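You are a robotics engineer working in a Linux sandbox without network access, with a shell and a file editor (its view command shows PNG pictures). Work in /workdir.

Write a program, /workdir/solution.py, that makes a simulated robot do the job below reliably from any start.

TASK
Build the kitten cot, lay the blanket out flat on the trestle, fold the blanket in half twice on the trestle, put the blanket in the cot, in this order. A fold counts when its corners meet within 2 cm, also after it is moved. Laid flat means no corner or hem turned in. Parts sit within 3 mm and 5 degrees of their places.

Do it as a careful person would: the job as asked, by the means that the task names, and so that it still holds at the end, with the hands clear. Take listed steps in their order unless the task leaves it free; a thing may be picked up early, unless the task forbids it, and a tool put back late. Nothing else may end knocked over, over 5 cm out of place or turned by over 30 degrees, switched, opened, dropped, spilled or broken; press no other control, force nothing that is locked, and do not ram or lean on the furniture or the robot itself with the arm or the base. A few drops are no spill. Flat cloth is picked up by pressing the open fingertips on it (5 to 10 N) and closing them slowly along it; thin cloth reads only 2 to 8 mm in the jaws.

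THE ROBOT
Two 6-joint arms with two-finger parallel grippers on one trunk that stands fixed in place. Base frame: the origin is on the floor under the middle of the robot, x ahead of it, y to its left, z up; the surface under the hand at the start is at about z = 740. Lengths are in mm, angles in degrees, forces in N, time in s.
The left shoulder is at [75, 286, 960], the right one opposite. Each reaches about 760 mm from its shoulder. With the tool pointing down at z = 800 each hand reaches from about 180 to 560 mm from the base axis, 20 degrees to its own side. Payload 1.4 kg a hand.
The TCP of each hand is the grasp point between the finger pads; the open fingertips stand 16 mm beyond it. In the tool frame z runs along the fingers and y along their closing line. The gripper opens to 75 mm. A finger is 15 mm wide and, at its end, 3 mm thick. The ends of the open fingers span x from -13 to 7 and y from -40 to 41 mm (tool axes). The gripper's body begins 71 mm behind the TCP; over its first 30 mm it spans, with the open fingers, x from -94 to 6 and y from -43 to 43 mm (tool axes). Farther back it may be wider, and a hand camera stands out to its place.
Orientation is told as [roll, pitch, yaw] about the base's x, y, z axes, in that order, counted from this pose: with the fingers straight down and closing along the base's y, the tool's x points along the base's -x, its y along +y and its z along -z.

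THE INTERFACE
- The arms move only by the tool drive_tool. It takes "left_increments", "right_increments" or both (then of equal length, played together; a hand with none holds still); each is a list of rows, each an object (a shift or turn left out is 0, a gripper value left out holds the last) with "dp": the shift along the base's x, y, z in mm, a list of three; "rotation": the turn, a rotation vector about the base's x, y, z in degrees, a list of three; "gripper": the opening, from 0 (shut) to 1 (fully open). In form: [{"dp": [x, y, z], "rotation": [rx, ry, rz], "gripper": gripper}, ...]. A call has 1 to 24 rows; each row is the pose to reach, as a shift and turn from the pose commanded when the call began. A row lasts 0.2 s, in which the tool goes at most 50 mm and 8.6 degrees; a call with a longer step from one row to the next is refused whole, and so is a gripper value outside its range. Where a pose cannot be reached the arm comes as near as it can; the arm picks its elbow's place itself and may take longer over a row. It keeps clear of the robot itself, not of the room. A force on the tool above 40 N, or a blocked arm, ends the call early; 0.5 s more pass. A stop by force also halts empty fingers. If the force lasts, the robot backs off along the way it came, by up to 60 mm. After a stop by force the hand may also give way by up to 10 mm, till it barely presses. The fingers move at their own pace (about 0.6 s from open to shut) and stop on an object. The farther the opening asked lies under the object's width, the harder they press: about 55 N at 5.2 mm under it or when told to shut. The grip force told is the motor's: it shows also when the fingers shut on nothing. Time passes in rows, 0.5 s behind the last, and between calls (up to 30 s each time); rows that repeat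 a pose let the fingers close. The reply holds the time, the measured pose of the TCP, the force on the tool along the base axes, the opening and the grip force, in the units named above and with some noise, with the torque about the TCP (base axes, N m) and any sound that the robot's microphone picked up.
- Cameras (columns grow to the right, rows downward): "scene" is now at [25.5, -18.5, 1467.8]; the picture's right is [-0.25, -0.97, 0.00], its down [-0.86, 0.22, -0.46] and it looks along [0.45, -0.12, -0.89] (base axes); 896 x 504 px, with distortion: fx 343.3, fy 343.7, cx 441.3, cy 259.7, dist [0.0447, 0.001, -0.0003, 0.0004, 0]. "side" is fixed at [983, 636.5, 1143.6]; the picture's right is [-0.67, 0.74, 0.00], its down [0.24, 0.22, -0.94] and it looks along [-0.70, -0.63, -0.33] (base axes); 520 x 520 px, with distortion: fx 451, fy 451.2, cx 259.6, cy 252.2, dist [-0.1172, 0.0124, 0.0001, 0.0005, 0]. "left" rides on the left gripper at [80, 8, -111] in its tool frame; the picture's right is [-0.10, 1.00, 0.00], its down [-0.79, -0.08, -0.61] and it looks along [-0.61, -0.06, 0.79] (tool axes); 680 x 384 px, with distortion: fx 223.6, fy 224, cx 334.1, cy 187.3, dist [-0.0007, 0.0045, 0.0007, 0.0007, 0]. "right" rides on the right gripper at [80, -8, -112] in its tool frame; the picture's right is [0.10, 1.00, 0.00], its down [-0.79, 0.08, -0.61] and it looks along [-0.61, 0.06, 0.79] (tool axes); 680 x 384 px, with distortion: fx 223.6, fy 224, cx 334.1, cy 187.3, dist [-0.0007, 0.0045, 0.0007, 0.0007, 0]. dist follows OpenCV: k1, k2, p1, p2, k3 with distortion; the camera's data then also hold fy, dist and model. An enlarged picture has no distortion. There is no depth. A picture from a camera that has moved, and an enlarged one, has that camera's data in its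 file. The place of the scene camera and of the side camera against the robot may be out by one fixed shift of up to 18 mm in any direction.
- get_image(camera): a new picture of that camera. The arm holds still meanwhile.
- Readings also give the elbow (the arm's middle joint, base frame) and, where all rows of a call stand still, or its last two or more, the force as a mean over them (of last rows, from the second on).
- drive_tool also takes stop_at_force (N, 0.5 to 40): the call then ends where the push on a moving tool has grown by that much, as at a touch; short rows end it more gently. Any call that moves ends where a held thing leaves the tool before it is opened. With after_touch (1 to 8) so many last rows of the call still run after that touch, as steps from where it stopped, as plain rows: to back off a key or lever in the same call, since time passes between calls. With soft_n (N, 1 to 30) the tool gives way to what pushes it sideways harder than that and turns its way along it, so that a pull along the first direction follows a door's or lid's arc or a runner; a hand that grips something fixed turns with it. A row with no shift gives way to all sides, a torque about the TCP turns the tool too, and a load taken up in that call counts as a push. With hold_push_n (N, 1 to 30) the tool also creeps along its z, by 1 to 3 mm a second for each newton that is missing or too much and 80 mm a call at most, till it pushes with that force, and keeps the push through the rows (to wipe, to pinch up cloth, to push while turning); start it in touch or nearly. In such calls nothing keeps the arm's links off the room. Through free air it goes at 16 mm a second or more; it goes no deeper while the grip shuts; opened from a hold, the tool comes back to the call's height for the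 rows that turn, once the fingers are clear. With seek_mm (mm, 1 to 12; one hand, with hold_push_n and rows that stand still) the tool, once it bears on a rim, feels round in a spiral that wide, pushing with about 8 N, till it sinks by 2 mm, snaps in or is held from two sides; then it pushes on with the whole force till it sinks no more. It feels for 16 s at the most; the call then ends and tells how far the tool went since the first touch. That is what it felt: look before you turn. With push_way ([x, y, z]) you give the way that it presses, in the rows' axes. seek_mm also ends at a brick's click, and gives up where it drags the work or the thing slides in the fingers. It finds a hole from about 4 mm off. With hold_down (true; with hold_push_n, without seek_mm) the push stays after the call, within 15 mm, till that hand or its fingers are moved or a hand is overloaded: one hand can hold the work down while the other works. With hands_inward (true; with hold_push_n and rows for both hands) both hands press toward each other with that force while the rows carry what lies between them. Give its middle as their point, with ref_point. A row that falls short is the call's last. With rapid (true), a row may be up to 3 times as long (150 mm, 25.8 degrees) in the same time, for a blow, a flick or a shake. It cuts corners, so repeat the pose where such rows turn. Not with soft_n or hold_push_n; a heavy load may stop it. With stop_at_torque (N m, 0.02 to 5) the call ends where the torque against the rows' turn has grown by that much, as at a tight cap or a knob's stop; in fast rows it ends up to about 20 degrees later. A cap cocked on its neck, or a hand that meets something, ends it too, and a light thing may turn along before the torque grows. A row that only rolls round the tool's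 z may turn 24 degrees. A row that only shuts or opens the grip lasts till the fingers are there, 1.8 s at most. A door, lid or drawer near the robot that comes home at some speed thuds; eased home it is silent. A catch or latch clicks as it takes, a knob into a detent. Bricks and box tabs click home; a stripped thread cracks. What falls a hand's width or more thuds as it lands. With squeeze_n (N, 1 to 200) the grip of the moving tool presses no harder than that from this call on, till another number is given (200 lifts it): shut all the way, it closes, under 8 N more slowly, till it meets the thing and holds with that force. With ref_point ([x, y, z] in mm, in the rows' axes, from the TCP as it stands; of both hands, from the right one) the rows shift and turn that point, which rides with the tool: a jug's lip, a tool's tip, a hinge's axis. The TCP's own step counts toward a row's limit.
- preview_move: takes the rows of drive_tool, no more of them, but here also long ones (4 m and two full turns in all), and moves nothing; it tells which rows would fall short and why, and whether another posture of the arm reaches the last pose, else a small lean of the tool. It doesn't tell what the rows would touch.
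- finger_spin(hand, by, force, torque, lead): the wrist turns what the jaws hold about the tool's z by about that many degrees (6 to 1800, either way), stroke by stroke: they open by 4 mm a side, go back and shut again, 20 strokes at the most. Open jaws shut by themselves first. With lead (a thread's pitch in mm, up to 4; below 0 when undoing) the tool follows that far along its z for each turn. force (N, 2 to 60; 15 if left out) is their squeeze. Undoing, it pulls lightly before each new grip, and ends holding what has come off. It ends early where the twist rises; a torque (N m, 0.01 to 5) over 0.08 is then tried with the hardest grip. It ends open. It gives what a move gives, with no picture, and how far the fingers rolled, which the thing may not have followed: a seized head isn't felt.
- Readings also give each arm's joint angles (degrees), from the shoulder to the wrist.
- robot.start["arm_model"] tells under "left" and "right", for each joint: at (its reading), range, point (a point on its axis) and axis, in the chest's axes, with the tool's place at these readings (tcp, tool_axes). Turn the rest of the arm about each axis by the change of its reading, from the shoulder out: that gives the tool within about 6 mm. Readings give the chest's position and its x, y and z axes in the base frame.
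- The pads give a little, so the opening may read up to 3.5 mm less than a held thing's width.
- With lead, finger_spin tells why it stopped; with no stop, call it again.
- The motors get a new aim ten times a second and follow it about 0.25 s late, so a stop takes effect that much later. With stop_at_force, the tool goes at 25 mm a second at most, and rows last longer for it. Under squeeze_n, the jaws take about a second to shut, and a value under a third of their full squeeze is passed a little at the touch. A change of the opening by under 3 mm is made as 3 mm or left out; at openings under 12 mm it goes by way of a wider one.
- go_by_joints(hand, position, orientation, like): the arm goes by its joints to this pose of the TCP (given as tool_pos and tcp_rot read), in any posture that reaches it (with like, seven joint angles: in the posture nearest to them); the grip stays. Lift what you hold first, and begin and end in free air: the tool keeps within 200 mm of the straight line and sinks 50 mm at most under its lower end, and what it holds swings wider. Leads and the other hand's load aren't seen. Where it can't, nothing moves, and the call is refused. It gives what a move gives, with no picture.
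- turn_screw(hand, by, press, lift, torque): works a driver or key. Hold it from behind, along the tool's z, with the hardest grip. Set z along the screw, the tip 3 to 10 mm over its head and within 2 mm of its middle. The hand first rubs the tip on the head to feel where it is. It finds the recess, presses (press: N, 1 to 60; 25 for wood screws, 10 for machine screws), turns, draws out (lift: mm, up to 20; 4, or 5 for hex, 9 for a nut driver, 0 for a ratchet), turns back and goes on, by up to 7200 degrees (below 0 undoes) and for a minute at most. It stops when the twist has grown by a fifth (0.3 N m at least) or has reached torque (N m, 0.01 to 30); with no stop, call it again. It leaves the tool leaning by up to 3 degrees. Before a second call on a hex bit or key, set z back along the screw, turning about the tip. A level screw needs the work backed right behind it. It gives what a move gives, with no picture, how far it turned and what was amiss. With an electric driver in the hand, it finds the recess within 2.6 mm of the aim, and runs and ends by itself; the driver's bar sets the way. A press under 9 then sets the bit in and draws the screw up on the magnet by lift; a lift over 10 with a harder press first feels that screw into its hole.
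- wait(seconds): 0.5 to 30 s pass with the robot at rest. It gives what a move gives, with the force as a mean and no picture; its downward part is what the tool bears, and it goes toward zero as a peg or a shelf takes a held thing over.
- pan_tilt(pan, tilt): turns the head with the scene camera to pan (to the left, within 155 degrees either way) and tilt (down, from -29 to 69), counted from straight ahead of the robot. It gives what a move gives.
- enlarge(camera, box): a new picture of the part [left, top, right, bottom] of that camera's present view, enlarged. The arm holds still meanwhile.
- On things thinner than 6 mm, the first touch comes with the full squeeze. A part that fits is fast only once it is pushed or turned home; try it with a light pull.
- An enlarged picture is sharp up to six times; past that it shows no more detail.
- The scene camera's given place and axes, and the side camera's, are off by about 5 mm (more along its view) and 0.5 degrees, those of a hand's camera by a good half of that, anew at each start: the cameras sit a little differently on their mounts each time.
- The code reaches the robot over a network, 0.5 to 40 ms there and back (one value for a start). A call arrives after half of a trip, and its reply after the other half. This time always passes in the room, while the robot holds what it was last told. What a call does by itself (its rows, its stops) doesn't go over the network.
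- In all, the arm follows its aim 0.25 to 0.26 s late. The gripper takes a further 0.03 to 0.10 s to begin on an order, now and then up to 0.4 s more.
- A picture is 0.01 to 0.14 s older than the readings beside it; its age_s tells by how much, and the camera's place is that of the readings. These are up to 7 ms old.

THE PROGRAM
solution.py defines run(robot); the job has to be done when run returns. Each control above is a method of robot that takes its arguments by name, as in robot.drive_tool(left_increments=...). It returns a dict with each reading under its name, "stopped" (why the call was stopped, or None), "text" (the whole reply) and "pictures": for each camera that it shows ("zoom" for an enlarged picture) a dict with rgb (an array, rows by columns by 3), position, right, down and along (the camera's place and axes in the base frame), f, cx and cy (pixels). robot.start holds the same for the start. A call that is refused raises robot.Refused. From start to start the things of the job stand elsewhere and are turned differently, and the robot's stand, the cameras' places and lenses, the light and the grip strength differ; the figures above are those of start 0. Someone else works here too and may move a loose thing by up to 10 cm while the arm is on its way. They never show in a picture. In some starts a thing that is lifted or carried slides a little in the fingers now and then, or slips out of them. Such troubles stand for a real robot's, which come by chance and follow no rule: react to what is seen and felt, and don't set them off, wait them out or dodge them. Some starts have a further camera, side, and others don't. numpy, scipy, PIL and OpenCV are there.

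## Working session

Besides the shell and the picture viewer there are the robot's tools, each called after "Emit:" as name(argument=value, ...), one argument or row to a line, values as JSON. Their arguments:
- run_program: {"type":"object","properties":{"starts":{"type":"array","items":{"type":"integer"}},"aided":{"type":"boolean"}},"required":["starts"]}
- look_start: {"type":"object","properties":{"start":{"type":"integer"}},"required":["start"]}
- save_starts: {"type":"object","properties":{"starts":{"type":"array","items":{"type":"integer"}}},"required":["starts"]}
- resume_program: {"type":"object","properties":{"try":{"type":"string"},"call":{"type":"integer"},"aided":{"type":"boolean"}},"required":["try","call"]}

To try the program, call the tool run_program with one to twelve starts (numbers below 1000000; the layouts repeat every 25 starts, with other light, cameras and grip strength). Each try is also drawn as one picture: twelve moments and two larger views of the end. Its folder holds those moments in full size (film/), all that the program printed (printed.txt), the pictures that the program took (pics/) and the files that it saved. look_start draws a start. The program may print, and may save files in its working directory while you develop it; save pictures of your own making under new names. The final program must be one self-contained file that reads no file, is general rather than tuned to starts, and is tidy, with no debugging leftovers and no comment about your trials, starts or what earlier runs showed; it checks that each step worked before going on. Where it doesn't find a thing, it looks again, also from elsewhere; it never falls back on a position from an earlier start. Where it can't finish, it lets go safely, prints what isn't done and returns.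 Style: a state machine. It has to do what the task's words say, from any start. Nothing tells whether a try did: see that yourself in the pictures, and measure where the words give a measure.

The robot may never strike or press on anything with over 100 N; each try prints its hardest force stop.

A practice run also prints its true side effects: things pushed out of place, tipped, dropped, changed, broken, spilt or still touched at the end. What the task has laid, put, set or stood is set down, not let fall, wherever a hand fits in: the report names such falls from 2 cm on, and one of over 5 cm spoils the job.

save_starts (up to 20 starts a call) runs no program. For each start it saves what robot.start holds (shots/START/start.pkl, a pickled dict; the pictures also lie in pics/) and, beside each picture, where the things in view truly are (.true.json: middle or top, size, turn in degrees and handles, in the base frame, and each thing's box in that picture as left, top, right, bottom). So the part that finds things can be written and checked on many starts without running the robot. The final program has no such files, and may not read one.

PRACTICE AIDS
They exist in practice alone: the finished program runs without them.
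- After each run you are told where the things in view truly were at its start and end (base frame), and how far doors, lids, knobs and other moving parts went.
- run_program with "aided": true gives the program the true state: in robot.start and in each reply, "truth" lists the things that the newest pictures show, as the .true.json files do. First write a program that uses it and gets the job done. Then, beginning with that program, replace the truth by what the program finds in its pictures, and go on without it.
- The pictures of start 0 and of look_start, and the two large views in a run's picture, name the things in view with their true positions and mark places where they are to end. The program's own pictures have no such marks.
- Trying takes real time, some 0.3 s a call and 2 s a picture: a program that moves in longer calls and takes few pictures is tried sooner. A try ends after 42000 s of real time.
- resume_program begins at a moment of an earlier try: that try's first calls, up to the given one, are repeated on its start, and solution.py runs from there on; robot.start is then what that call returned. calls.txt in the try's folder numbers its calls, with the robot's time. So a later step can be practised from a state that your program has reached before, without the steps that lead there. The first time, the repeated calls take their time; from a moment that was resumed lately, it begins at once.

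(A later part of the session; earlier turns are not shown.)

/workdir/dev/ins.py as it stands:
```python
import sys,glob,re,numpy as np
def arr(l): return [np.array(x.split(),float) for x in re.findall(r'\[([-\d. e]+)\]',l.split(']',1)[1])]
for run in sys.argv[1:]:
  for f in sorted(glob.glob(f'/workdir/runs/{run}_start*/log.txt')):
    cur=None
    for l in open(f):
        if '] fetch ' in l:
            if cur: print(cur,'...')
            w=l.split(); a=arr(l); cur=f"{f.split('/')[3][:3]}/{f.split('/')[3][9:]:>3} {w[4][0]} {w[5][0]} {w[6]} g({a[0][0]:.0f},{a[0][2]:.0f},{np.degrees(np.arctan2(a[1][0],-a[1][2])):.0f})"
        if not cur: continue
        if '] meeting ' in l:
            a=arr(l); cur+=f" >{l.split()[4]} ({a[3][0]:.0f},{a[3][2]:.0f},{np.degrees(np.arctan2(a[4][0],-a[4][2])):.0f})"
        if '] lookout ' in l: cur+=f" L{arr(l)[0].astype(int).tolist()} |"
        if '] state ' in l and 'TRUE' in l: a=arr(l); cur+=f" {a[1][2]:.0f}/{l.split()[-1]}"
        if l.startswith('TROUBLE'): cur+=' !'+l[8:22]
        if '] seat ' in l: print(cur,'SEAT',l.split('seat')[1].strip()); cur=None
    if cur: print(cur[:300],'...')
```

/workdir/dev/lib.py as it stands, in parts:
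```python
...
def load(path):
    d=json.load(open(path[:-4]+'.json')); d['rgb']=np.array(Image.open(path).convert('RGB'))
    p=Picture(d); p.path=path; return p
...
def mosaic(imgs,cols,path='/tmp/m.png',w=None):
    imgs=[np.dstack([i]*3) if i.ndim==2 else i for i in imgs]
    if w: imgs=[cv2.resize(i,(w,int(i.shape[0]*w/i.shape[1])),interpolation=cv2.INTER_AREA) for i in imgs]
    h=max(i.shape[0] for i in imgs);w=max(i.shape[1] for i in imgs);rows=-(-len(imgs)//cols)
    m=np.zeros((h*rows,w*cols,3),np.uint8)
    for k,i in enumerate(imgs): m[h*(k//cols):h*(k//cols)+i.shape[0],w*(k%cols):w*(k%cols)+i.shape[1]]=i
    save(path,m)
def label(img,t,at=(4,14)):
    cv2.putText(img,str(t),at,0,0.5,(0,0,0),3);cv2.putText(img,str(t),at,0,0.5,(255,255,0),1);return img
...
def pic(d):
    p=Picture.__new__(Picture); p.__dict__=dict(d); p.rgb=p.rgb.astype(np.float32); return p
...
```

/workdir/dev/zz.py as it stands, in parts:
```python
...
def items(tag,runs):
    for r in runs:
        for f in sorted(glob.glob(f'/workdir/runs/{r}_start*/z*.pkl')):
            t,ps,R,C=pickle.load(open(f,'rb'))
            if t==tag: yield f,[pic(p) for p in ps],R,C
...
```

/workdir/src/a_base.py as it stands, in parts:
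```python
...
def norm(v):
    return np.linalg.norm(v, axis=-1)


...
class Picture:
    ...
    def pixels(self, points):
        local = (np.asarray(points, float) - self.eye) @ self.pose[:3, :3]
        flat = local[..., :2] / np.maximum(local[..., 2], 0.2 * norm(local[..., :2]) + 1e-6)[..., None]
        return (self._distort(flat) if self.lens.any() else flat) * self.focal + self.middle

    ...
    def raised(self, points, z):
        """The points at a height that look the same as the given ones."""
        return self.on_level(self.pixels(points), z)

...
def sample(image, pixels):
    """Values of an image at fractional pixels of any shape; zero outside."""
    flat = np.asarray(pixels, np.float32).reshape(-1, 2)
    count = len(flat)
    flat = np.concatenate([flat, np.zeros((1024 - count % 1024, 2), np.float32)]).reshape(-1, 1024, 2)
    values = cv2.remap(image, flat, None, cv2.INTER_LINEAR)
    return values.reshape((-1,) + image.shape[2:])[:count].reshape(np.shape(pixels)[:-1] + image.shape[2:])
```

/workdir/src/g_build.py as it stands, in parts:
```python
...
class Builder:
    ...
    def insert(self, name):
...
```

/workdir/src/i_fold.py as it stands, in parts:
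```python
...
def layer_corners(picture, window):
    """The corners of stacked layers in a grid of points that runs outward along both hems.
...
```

Emit:
run_program(
  starts=[118,223,224,216,119,121,200,211,213,217,220,207],
  aided=true,
)

```text
start 118: the program ran to its end; ended at 138 s after 68 calls; force stops 0; side effects: none; picture: runs/128_start118/film.png
truly, at the start (base frame, mm): headboard middle [534.0, 410.0, 820.0], turned -5.0 degrees; footboard middle [529.0, 360.0, 781.0], turned -5.0 degrees; blanket middle [435.0, -99.0, 764.0], its own corners [[366.0, -48.0, 747.0], [493.0, 24.0, 754.0], [411.0, -156.0, 803.0], [278.0, -197.0, 743.0]], 23% lying open; trestle top [580.0, -50.0, 740.0], turned -90.0 degrees; cot top [435.0, -470.0, 768.0], turned -90.0 degrees; board rack middle [532.0, 385.0, 753.0], turned -5.0 degrees; kitten cot middle [435.0, -470.0, 782.0], turned -90.0 degrees
truly, at the end (base frame, mm): headboard middle [501.0, 110.0, 748.0], turned -146.0 degrees; footboard middle [529.0, 359.0, 781.0], turned -4.0 degrees; blanket middle [435.0, -99.0, 764.0], its own corners [[366.0, -48.0, 747.0], [489.0, 25.0, 752.0], [411.0, -156.0, 803.0], [278.0, -197.0, 743.0]], 23% lying open; trestle top [580.0, -50.0, 740.0], turned -90.0 degrees; cot top [409.0, -489.0, 768.0], turned -83.0 degrees

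start 223: the program ran to its end; ended at 1285 s after 627 calls; force stops 0; side effects: none; picture: runs/128_start223/film.png
truly, at the start (base frame, mm): headboard middle [428.0, 280.0, 820.0], turned 13.0 degrees; footboard middle [440.0, 231.0, 781.0], turned 13.0 degrees; blanket middle [448.0, -188.0, 764.0], its own corners [[390.0, -128.0, 745.0], [510.0, -71.0, 749.0], [404.0, -243.0, 792.0], [285.0, -266.0, 746.0]], 23% lying open; cot top [385.0, -570.0, 768.0], turned -90.0 degrees; kitten cot middle [385.0, -570.0, 782.0], turned -90.0 degrees; board rack middle [434.0, 256.0, 753.0], turned 13.0 degrees; cot leaflet middle [660.0, -123.0, 873.0], turned -97.0 degrees
truly, at the end (base frame, mm): headboard middle [577.0, -601.0, 843.0], turned -92.0 degrees; footboard middle [233.0, -592.0, 803.0], turned -92.0 degrees; blanket middle [385.0, 140.0, 745.0], its own corners [[532.0, 395.0, 745.0], [324.0, 362.0, 766.0], [277.0, -97.0, 756.0], [570.0, -118.0, 743.0]], 76% lying open; trestle top [530.0, -150.0, 740.0], turned -90.0 degrees; cot top [405.0, -596.0, 768.0], turned -92.0 degrees; board rack middle [420.0, 466.0, 753.0], turned -2.0 degrees; kitten cot middle [405.0, -596.0, 782.0], turned -92.0 degrees

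start 224: the program ran to its end; ended at 1226 s after 608 calls; force stops 0; side effects: none; picture: runs/128_start224/film.png
truly, at the start (base frame, mm): headboard middle [373.0, 252.0, 820.0], turned -11.0 degrees; footboard middle [363.0, 203.0, 781.0], turned -11.0 degrees; blanket middle [362.0, -143.0, 764.0], its own corners [[302.0, -91.0, 744.0], [434.0, -32.0, 754.0], [351.0, -159.0, 811.0], [207.0, -238.0, 743.0]], 22% lying open; trestle top [530.0, -100.0, 740.0], turned -90.0 degrees; cot top [385.0, -520.0, 768.0], turned -90.0 degrees; board rack middle [368.0, 227.0, 753.0], turned -11.0 degrees; kitten cot middle [385.0, -520.0, 782.0], turned -90.0 degrees
truly, at the end (base frame, mm): headboard middle [589.0, -615.0, 843.0], turned -90.0 degrees; footboard middle [245.0, -612.0, 803.0], turned -91.0 degrees; blanket middle [395.0, -194.0, 745.0], its own corners [[202.0, 45.0, 749.0], [528.0, 56.0, 743.0], [579.0, -336.0, 754.0], [208.0, -404.0, 775.0]], 83% lying open; trestle top [530.0, -100.0, 740.0], turned -90.0 degrees; cot top [417.0, -614.0, 768.0], turned -90.0 degrees; board rack middle [368.0, 227.0, 753.0], turned -11.0 degrees; kitten cot middle [417.0, -614.0, 782.0], turned -90.0 degrees

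start 216: the program ran to its end; ended at 1261 s after 658 calls; force stops 0; side effects: none; picture: runs/128_start216/film.png
truly, at the start (base frame, mm): headboard middle [420.0, 360.0, 820.0], turned -15.0 degrees; footboard middle [408.0, 312.0, 781.0], turned -15.0 degrees; blanket middle [416.0, 75.0, 765.0], its own corners [[394.0, 155.0, 743.0], [506.0, 173.0, 753.0], [376.0, 68.0, 774.0], [251.0, 5.0, 743.0]], 22% lying open; trestle top [580.0, 50.0, 740.0], turned -90.0 degrees; cot top [435.0, -370.0, 768.0], turned -90.0 degrees; board rack middle [414.0, 336.0, 753.0], turned -15.0 degrees; kitten cot middle [435.0, -370.0, 782.0], turned -90.0 degrees
truly, at the end (base frame, mm): headboard middle [606.0, -469.0, 843.0], turned -90.0 degrees; footboard middle [262.0, -470.0, 803.0], turned -90.0 degrees; blanket middle [466.0, 11.0, 744.0], its own corners [[266.0, -228.0, 754.0], [590.0, -250.0, 743.0], [673.0, 255.0, 743.0], [280.0, 278.0, 748.0]], 95% lying open; trestle top [580.0, 50.0, 740.0], turned -90.0 degrees; cot top [434.0, -470.0, 768.0], turned -90.0 degrees; board rack middle [417.0, 423.0, 753.0], turned -15.0 degrees; kitten cot middle [434.0, -470.0, 782.0], turned -90.0 degrees

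start 119: the program ran to its end; ended at 695 s after 412 calls; force stops 0; side effects: none; picture: runs/128_start119/film.png
truly, at the start (base frame, mm): headboard middle [404.0, 193.0, 820.0], turned -30.0 degrees; footboard middle [379.0, 150.0, 781.0], turned -30.0 degrees; blanket middle [399.0, -301.0, 765.0], its own corners [[341.0, -238.0, 743.0], [469.0, -193.0, 751.0], [357.0, -332.0, 790.0], [229.0, -377.0, 746.0]], 21% lying open; trestle top [580.0, -250.0, 740.0], turned -90.0 degrees; cot top [435.0, -670.0, 768.0], turned -90.0 degrees; board rack middle [392.0, 171.0, 753.0], turned -30.0 degrees; kitten cot middle [435.0, -670.0, 782.0], turned -90.0 degrees
truly, at the end (base frame, mm): headboard middle [610.0, -659.0, 843.0], turned -89.0 degrees; footboard middle [266.0, -662.0, 803.0], turned -90.0 degrees; blanket middle [445.0, -670.0, 780.0], its own corners [[540.0, -792.0, 782.0], [547.0, -773.0, 796.0], [551.0, -788.0, 771.0], [544.0, -791.0, 775.0]], 25% lying open; trestle top [580.0, -250.0, 740.0], turned -90.0 degrees; cot top [438.0, -661.0, 768.0], turned -89.0 degrees

start 121: the program ran to its end; ended at 1153 s after 553 calls; force stops 0; side effects: none; picture: runs/128_start121/film.png
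truly, at the start (base frame, mm): headboard middle [464.0, 150.0, 820.0], turned -9.0 degrees; footboard middle [457.0, 100.0, 781.0], turned -9.0 degrees; blanket middle [431.0, -139.0, 764.0], its own corners [[373.0, -85.0, 743.0], [509.0, -31.0, 755.0], [413.0, -156.0, 803.0], [275.0, -239.0, 743.0]], 22% lying open; trestle top [580.0, -150.0, 740.0], turned -90.0 degrees; cot top [435.0, -570.0, 768.0], turned -90.0 degrees; board rack middle [460.0, 125.0, 753.0], turned -9.0 degrees; kitten cot middle [435.0, -570.0, 782.0], turned -90.0 degrees
truly, at the end (base frame, mm): headboard middle [588.0, -556.0, 843.0], turned -84.0 degrees; footboard middle [246.0, -592.0, 803.0], turned -84.0 degrees; blanket middle [437.0, -2.0, 747.0], its own corners [[319.0, 160.0, 778.0], [509.0, 201.0, 743.0], [643.0, -242.0, 743.0], [343.0, -247.0, 763.0]], 74% lying open; trestle top [580.0, -150.0, 740.0], turned -90.0 degrees; cot top [417.0, -574.0, 768.0], turned -84.0 degrees; board rack middle [465.0, 405.0, 753.0], turned -10.0 degrees; kitten cot middle [417.0, -574.0, 782.0], turned -84.0 degrees

start 200: the program ran to its end; ended at 846 s after 449 calls; force stops 0; side effects: none; picture: runs/128_start200/film.png
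truly, at the start (base frame, mm): headboard middle [354.0, 291.0, 820.0], turned 15.0 degrees; footboard middle [367.0, 243.0, 781.0], turned 15.0 degrees; blanket middle [349.0, -56.0, 763.0], its own corners [[323.0, 18.0, 747.0], [434.0, 46.0, 752.0], [327.0, -59.0, 794.0], [191.0, -143.0, 743.0]], 22% lying open; trestle top [530.0, 0.0, 740.0], turned -90.0 degrees; cot top [385.0, -420.0, 768.0], turned -90.0 degrees; board rack middle [361.0, 267.0, 753.0], turned 15.0 degrees; kitten cot middle [385.0, -420.0, 782.0], turned -90.0 degrees; cot leaflet middle [740.0, 116.0, 873.0], turned -100.0 degrees
truly, at the end (base frame, mm): headboard middle [560.0, -418.0, 843.0], turned -89.0 degrees; footboard middle [216.0, -425.0, 803.0], turned -89.0 degrees; blanket middle [400.0, -426.0, 780.0], its own corners [[497.0, -536.0, 795.0], [495.0, -543.0, 780.0], [490.0, -548.0, 776.0], [501.0, -544.0, 771.0]], 25% lying open; trestle top [530.0, 0.0, 740.0], turned -90.0 degrees; cot top [388.0, -422.0, 768.0], turned -89.0 degrees

start 211: the program ran to its end; ended at 1368 s after 669 calls; force stops 0; side effects: none; picture: runs/128_start211/film.png
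truly, at the start (base frame, mm): headboard middle [535.0, 256.0, 820.0], turned 7.0 degrees; footboard middle [541.0, 207.0, 781.0], turned 7.0 degrees; blanket middle [450.0, -88.0, 767.0], its own corners [[430.0, -6.0, 743.0], [568.0, -9.0, 749.0], [424.0, -54.0, 805.0], [267.0, -115.0, 743.0]], 20% lying open; trestle top [630.0, -100.0, 740.0], turned -90.0 degrees; cot top [485.0, -520.0, 768.0], turned -90.0 degrees; board rack middle [538.0, 232.0, 753.0], turned 7.0 degrees; kitten cot middle [485.0, -520.0, 782.0], turned -90.0 degrees
truly, at the end (base frame, mm): headboard middle [644.0, -535.0, 843.0], turned -76.0 degrees; footboard middle [310.0, -619.0, 803.0], turned -76.0 degrees; blanket middle [422.0, -44.0, 745.0], its own corners [[271.0, 180.0, 743.0], [526.0, 174.0, 743.0], [646.0, -274.0, 743.0], [249.0, -299.0, 743.0]], 87% lying open; trestle top [630.0, -100.0, 740.0], turned -90.0 degrees; cot top [477.0, -576.0, 768.0], turned -76.0 degrees; board rack middle [541.0, 411.0, 753.0], turned 7.0 degrees; kitten cot middle [477.0, -576.0, 782.0], turned -76.0 degrees

start 213: the program ran to its end; ended at 1383 s after 694 calls; force stops 0; side effects: none; picture: runs/128_start213/film.png
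truly, at the start (base frame, mm): headboard middle [379.0, 435.0, 820.0], turned 20.0 degrees; footboard middle [396.0, 388.0, 781.0], turned 20.0 degrees; blanket middle [426.0, 14.0, 764.0], its own corners [[366.0, 67.0, 743.0], [500.0, 126.0, 754.0], [414.0, -8.0, 799.0], [269.0, -83.0, 743.0]], 23% lying open; cot top [435.0, -370.0, 768.0], turned -90.0 degrees; board rack middle [387.0, 411.0, 753.0], turned 20.0 degrees; kitten cot middle [435.0, -370.0, 782.0], turned -90.0 degrees
truly, at the end (base frame, mm): headboard middle [774.0, -472.0, 843.0], turned -90.0 degrees; footboard middle [430.0, -472.0, 803.0], turned -90.0 degrees; blanket middle [477.0, -11.0, 744.0], its own corners [[642.0, -259.0, 743.0], [277.0, -206.0, 743.0], [285.0, 226.0, 763.0], [664.0, 246.0, 746.0]], 91% lying open; trestle top [580.0, 50.0, 740.0], turned -90.0 degrees; cot top [602.0, -473.0, 768.0], turned -90.0 degrees; board rack middle [388.0, 410.0, 753.0], turned 20.0 degrees; kitten cot middle [602.0, -473.0, 782.0], turned -90.0 degrees

start 217: the program ran to its end; ended at 1187 s after 608 calls; force stops 0; side effects: none; picture: runs/128_start217/film.png
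truly, at the start (base frame, mm): headboard middle [430.0, 384.0, 820.0], turned 30.0 degrees; footboard middle [455.0, 341.0, 781.0], turned 30.0 degrees; blanket middle [491.0, 43.0, 765.0], its own corners [[442.0, 108.0, 746.0], [574.0, 143.0, 754.0], [469.0, 25.0, 795.0], [330.0, -32.0, 743.0]], 21% lying open; trestle top [580.0, 50.0, 740.0], turned -90.0 degrees; cot top [435.0, -370.0, 768.0], turned -90.0 degrees; board rack middle [443.0, 362.0, 753.0], turned 30.0 degrees; kitten cot middle [435.0, -370.0, 782.0], turned -90.0 degrees
truly, at the end (base frame, mm): headboard middle [775.0, -466.0, 843.0], turned -90.0 degrees; footboard middle [431.0, -468.0, 803.0], turned -90.0 degrees; blanket middle [426.0, -12.0, 743.0], its own corners [[223.0, 235.0, 746.0], [609.0, 241.0, 747.0], [618.0, -274.0, 748.0], [230.0, -234.0, 749.0]], 94% lying open; trestle top [580.0, 50.0, 740.0], turned -90.0 degrees; cot top [603.0, -467.0, 768.0], turned -90.0 degrees; board rack middle [449.0, 436.0, 753.0], turned 29.0 degrees; kitten cot middle [603.0, -467.0, 782.0], turned -90.0 degrees; cot leaflet middle [725.0, 238.0, 873.0], turned -91.0 degrees

start 220: the program ran to its end; ended at 1151 s after 598 calls; force stops 0; side effects: none; picture: runs/128_start220/film.png
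truly, at the start (base frame, mm): headboard middle [459.0, 240.0, 820.0], turned -1.0 degrees; footboard middle [459.0, 190.0, 781.0], turned -1.0 degrees; blanket middle [468.0, -118.0, 764.0], its own corners [[424.0, -38.0, 761.0], [531.0, -1.0, 754.0], [441.0, -159.0, 811.0], [295.0, -192.0, 743.0]], 24% lying open; trestle top [630.0, -100.0, 740.0], turned -90.0 degrees; cot top [485.0, -520.0, 768.0], turned -90.0 degrees; board rack middle [459.0, 215.0, 753.0], turned -1.0 degrees; kitten cot middle [485.0, -520.0, 782.0], turned -90.0 degrees
truly, at the end (base frame, mm): headboard middle [647.0, -521.0, 843.0], turned -76.0 degrees; footboard middle [312.0, -600.0, 803.0], turned -76.0 degrees; blanket middle [426.0, -23.0, 746.0], its own corners [[530.0, -266.0, 744.0], [540.0, -274.0, 754.0], [501.0, 228.0, 756.0], [511.0, 241.0, 743.0]], 51% lying open; trestle top [630.0, -100.0, 740.0], turned -90.0 degrees; cot top [479.0, -561.0, 768.0], turned -76.0 degrees; board rack middle [470.0, 392.0, 753.0], turned -1.0 degrees; cot leaflet middle [809.0, 27.0, 873.0], turned -96.0 degrees; kitten cot middle [479.0, -561.0, 782.0], turned -76.0 degrees

start 207: the program ran to its end; ended at 1171 s after 594 calls; force stops 0; side effects: none; picture: runs/128_start207/film.png
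truly, at the start (base frame, mm): headboard middle [397.0, 224.0, 820.0], turned -14.0 degrees; footboard middle [384.0, 175.0, 781.0], turned -14.0 degrees; blanket middle [460.0, -151.0, 763.0], its own corners [[419.0, -65.0, 760.0], [515.0, -27.0, 756.0], [447.0, -177.0, 804.0], [308.0, -254.0, 743.0]], 24% lying open; trestle top [580.0, -150.0, 740.0], turned -90.0 degrees; cot top [435.0, -570.0, 768.0], turned -90.0 degrees; board rack middle [391.0, 199.0, 753.0], turned -14.0 degrees; kitten cot middle [435.0, -570.0, 782.0], turned -90.0 degrees
truly, at the end (base frame, mm): headboard middle [589.0, -541.0, 843.0], turned -84.0 degrees; footboard middle [247.0, -579.0, 803.0], turned -84.0 degrees; blanket middle [424.0, -44.0, 747.0], its own corners [[511.0, -304.0, 748.0], [502.0, -294.0, 743.0], [524.0, 216.0, 743.0], [523.0, 196.0, 753.0]], 50% lying open; trestle top [580.0, -150.0, 740.0], turned -90.0 degrees; cot top [418.0, -560.0, 768.0], turned -84.0 degrees; board rack middle [404.0, 406.0, 753.0], turned 1.0 degrees; kitten cot middle [418.0, -560.0, 782.0], turned -84.0 degrees; cot leaflet middle [810.0, -32.0, 873.0], turned -90.0 degrees
```

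```bash
cd /workdir; cat > dev/tl.py <<'EOF'
import re,glob,sys,collections
# timeline of runs
tot=collections.Counter(); cnt=collections.Counter()
AB=dict(MAKE_ROOM='R',SPREAD='S',FOLD_ONCE='f',FOLD_TWICE='F',DRAW_COT_NEAR='D',TUCK_IN='T',TIDY_UP='U',WITHDRAW='W')
for f in sorted(glob.glob(f'runs/{sys.argv[1]}_start*/log.txt')):
    row=f[14:].split('/')[0]+':'; last=None; t=0; tr=None
    for l in open(f):
        m=re.match(r'\[(\d+) t=([\d.]+)',l)
        if m: t=float(m[2]); n=m[1]
        m=re.search(r'STATE (\w+)',l)
        if m:
            if last: tot[last[0]]+=t-last[1]; cnt[last[0]]+=1
            last=m[1],t; row+=AB.get(m[1],'')
        if ' trade ' in l: row+='.'
        m=re.search(r'FOLD(1|2|COT) \[[^\]]*\] (.*)',l)
        if m and len(sys.argv)>2: row+='{'+re.sub(r', \d+\]',' ',m[2]).replace('[','').replace(', ',',').replace('  ',' ').strip()+'}'
        m=re.search(r'layers TRUE ([\d.]+) (\d)',l)
        if m: tr=float(m[1])
        m=re.search(r'mismatch \d \S+ ([\d.]+)',l)
        if m: row+=f'<{float(m[1]):.0f}/{tr:.0f}>'
        if l.startswith('TROUBLE'): row+=f' !{n}:'+l[8:].split('[')[0].strip()[-26:]+'! '
    print(row,int(t))
print({k:(cnt[k],int(v/cnt[k])) for k,v in tot.items()})
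EOF
python3 dev/tl.py 128 v; python3 dev/ins.py 128 | cut -c1-200 | grep -E "!|118"
```

```text
118: !32:the hands can't meet!  !36:the hands can't meet!  !37:the hands can't meet!  !39:the hands can't meet!  !41:the hands can't meet!  !42:the hands can't meet!  !44:the hands can't meet!  !45:the hands can't meet!  !47:the hands can't meet!  !49:the hands can't meet!  !50:the hands can't meet!  !52:the hands can't meet!  !53:the hands can't meet!  !55:the hands can't meet!  !56:the hands can't meet!  130
119:RS.Sf{A 14,-5 B 4,0}<15/15><3/4>F{4,-1 -2,5 -14,-2 max 18}<17/18><26/0>DDT{3,-7 4,-11 -15,-3 max 20}<18/21><9/0>U{3,-7 4,-11 -15,-3 max 20}W 690
121:RSS.SSf{A 19,-3 B -1,6}<21/19>S.f{A 13,-7 B 1,8}<1/14>S.f{A 14,4 B 1,10}<14/15><1/10>F{2,10 4,6 -1,-11 max 21}<22/21>S..... 1153
200:RS !185:se is now the measured one! S....Sf{A 13,-2 B 6,-7}<14/13><16/9>F{5,-3 -3,7 -7,-1 max 13}<13/13><34/0>DDT{4,-11 -2,-6 -9,-4 max 14}<13/15><5/0>U{4,-11 -1,-6 -8,-4 max 13}W 841
207:RS.SSSf{A 11,-3 B 2,6}<1/11>S.f{A 18,5 B 5,8}<18/19><1/9>F !370:se is now the measured one! S....S.SSf{A 20,-1 B 10,9}<1/20> 1170
211:RS..SSf{A 18,-6 B 8,4}<18/19><1/9>F{6,3 8,7 -10,-2 max 20}<20/20>S..f{A 13,-13 B 8,-1}<1/18>S.f{A 14,-3 B 4,1}<1/14>S.f{A 14,-4 B 5,4}<14/15><1/6>F{2,2 3,10 -14,-5 max 22}<23/23>S... 1363
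213:RS.f{A 14,-4 B 6,-5}<15/15><8/8>F !250:a pose was out of reach! S...Sf{A 18,17 B 14,-2}<24/24>S.f{A 17,13 B 11,-2}<20/21>S !467:se is now the measured one! S !487:he blanket is within reach! S.f{A 13,-5 B 4,1}<13/14><3/4>F{2,-1 20,-13 4,-9 max 23}<21/24>S.... 1378
216:RS.SSf{A 10,0 B 9,3}<7/10>S...f{A 14,-3 B 6,2}<13/14><4/6>F{0,0 11,6 -16,-3 max 28}<30/28>S..Sf{A 9,-4 B 8,4}<0/10>S. 1260
217:RS...SSSf{A 19,-7 B 7,3}<1/20>S.Sf{A 11,-93 B -48,3}<1/94>S.Sf{A 65,-9 B -10,14}<57/66>S. 1187
220: !172:does not go into the posts! RS...f{A 15,-11 B 5,4}<1/19>S.f{A 14,-4 B 4,2}<0/14>S.f{A 15,9 B 2,16}<16/17><1/16>F{4,16 2,8 -3,-14 max 30}<31/31>S.f{A 12,-11 B 9,9}<0/16> 1151
223:RS.SSSf{A 53,3 B -33,-135}<31/53>S.SSSf{A 30,9 B -12,-129}<31/32>S...SSf{A -1,-88 B -8,-119}<1/88>S. 1284
224:RSSS..SSf{A 18,-13 B 11,0}<19/22><2/11>F !380:he blanket is not in sight! F !398:he blanket is not in sight! S.f{A 22,-97 B -6,-78}<0/99>S..... 1226
{'FETCH_BOARD': (23, 27), 'PASS_BOARD': (59, 9), 'INSERT_BOARD': (23, 47), 'CHECK_BOARD': (22, 3), 'MAKE_ROOM': (11, 34), 'INSPECT': (126, 2), 'SPREAD': (73, 96), 'FOLD_ONCE': (31, 33), 'CHECK_HALF': (29, 3), 'FOLD_TWICE': (12, 43), 'CHECK_QUARTER': (8, 3), 'DRAW_COT_NEAR': (4, 24), 'TUCK_IN': (2, 56), 'CHECK_BED': (2, 4), 'TIDY_UP': (2, 47)}
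128/118 h l 14.03 g(-75,85,45) >12.39 (60,85,-61) !the hands can' !the hands can' !the hands can' !the hands can' !the hands can' !the hands can' !the hands can' !the hands can' !the hands can' !the h
128/220 f l 8.51 g(-120,22,11) >9.57 (75,40,0) L[-320, 281, 254] | 90/2 L[-396, 307, 227] | 55/4 L[-388, 373, 205] | !the footboard  >10.84 (-90,22,96) >2.17 (45,31,11) L[-384, 342, 177] | 96/0 50/7 3
```

```bash
cd /workdir && cat > dev/qq.py <<'EOF'
import sys; sys.path.insert(0,'/workdir/dev')
from lib import *
def qs(run):
    for f in sorted(glob.glob(f'/workdir/runs/{run}_start*/q*.pkl')):
        p,W,C=pickle.load(open(f,'rb')); t=np.arange(246)/245
        yield f.split('start')[1][:-4],pic(p),W[0,0]+np.dstack(np.meshgrid(t,t))@[W[0,1]-W[0,0],W[1,0]-W[0,0]],C
if __name__=='__main__':
  ims=[]
  for n,p,W,C in qs(sys.argv[1]):
    if not eval(sys.argv[2]): continue
    try: K=layer_corners(p,W)
    except Trouble: K=W[0,:1]
    rgb=sample(p.rgb,p.pixels(W)); m=np.median(rgb[20:100,20:100,0]); im=np.ascontiguousarray(np.clip(200*(rgb/m)**float(os.environ.get('G',1)),0,255).astype(np.uint8)); B=np.array([W[0,1]-W[0,0],W[1,0]-W[0,0]])*9
    for q in K: cv2.drawMarker(im,tuple(int(v) for v in B@(q-W[0,0])),(0,255,255),cv2.MARKER_TILTED_CROSS,8,1)
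    for q in C: cv2.circle(im,tuple(int(v) for v in B@(p.raised(q[None],W[0,0,2])[0]-W[0,0])),3,(255,255,0),1)
    tr=norm((C[:,None]-C)[...,:2]).max() if len(C) else 0
    ims.append(label(im[26:,26:].copy(),f'{n} {norm(K[:,None]-K).max():.0f}/{tr:.0f}'))
  print(len(ims)); mosaic(ims[:56],8)
EOF
rm -f /tmp/m.png; python3 dev/qq.py 128 "W[0,0,1]>50 or W[0,0,2]>750"
```

```text
44
```

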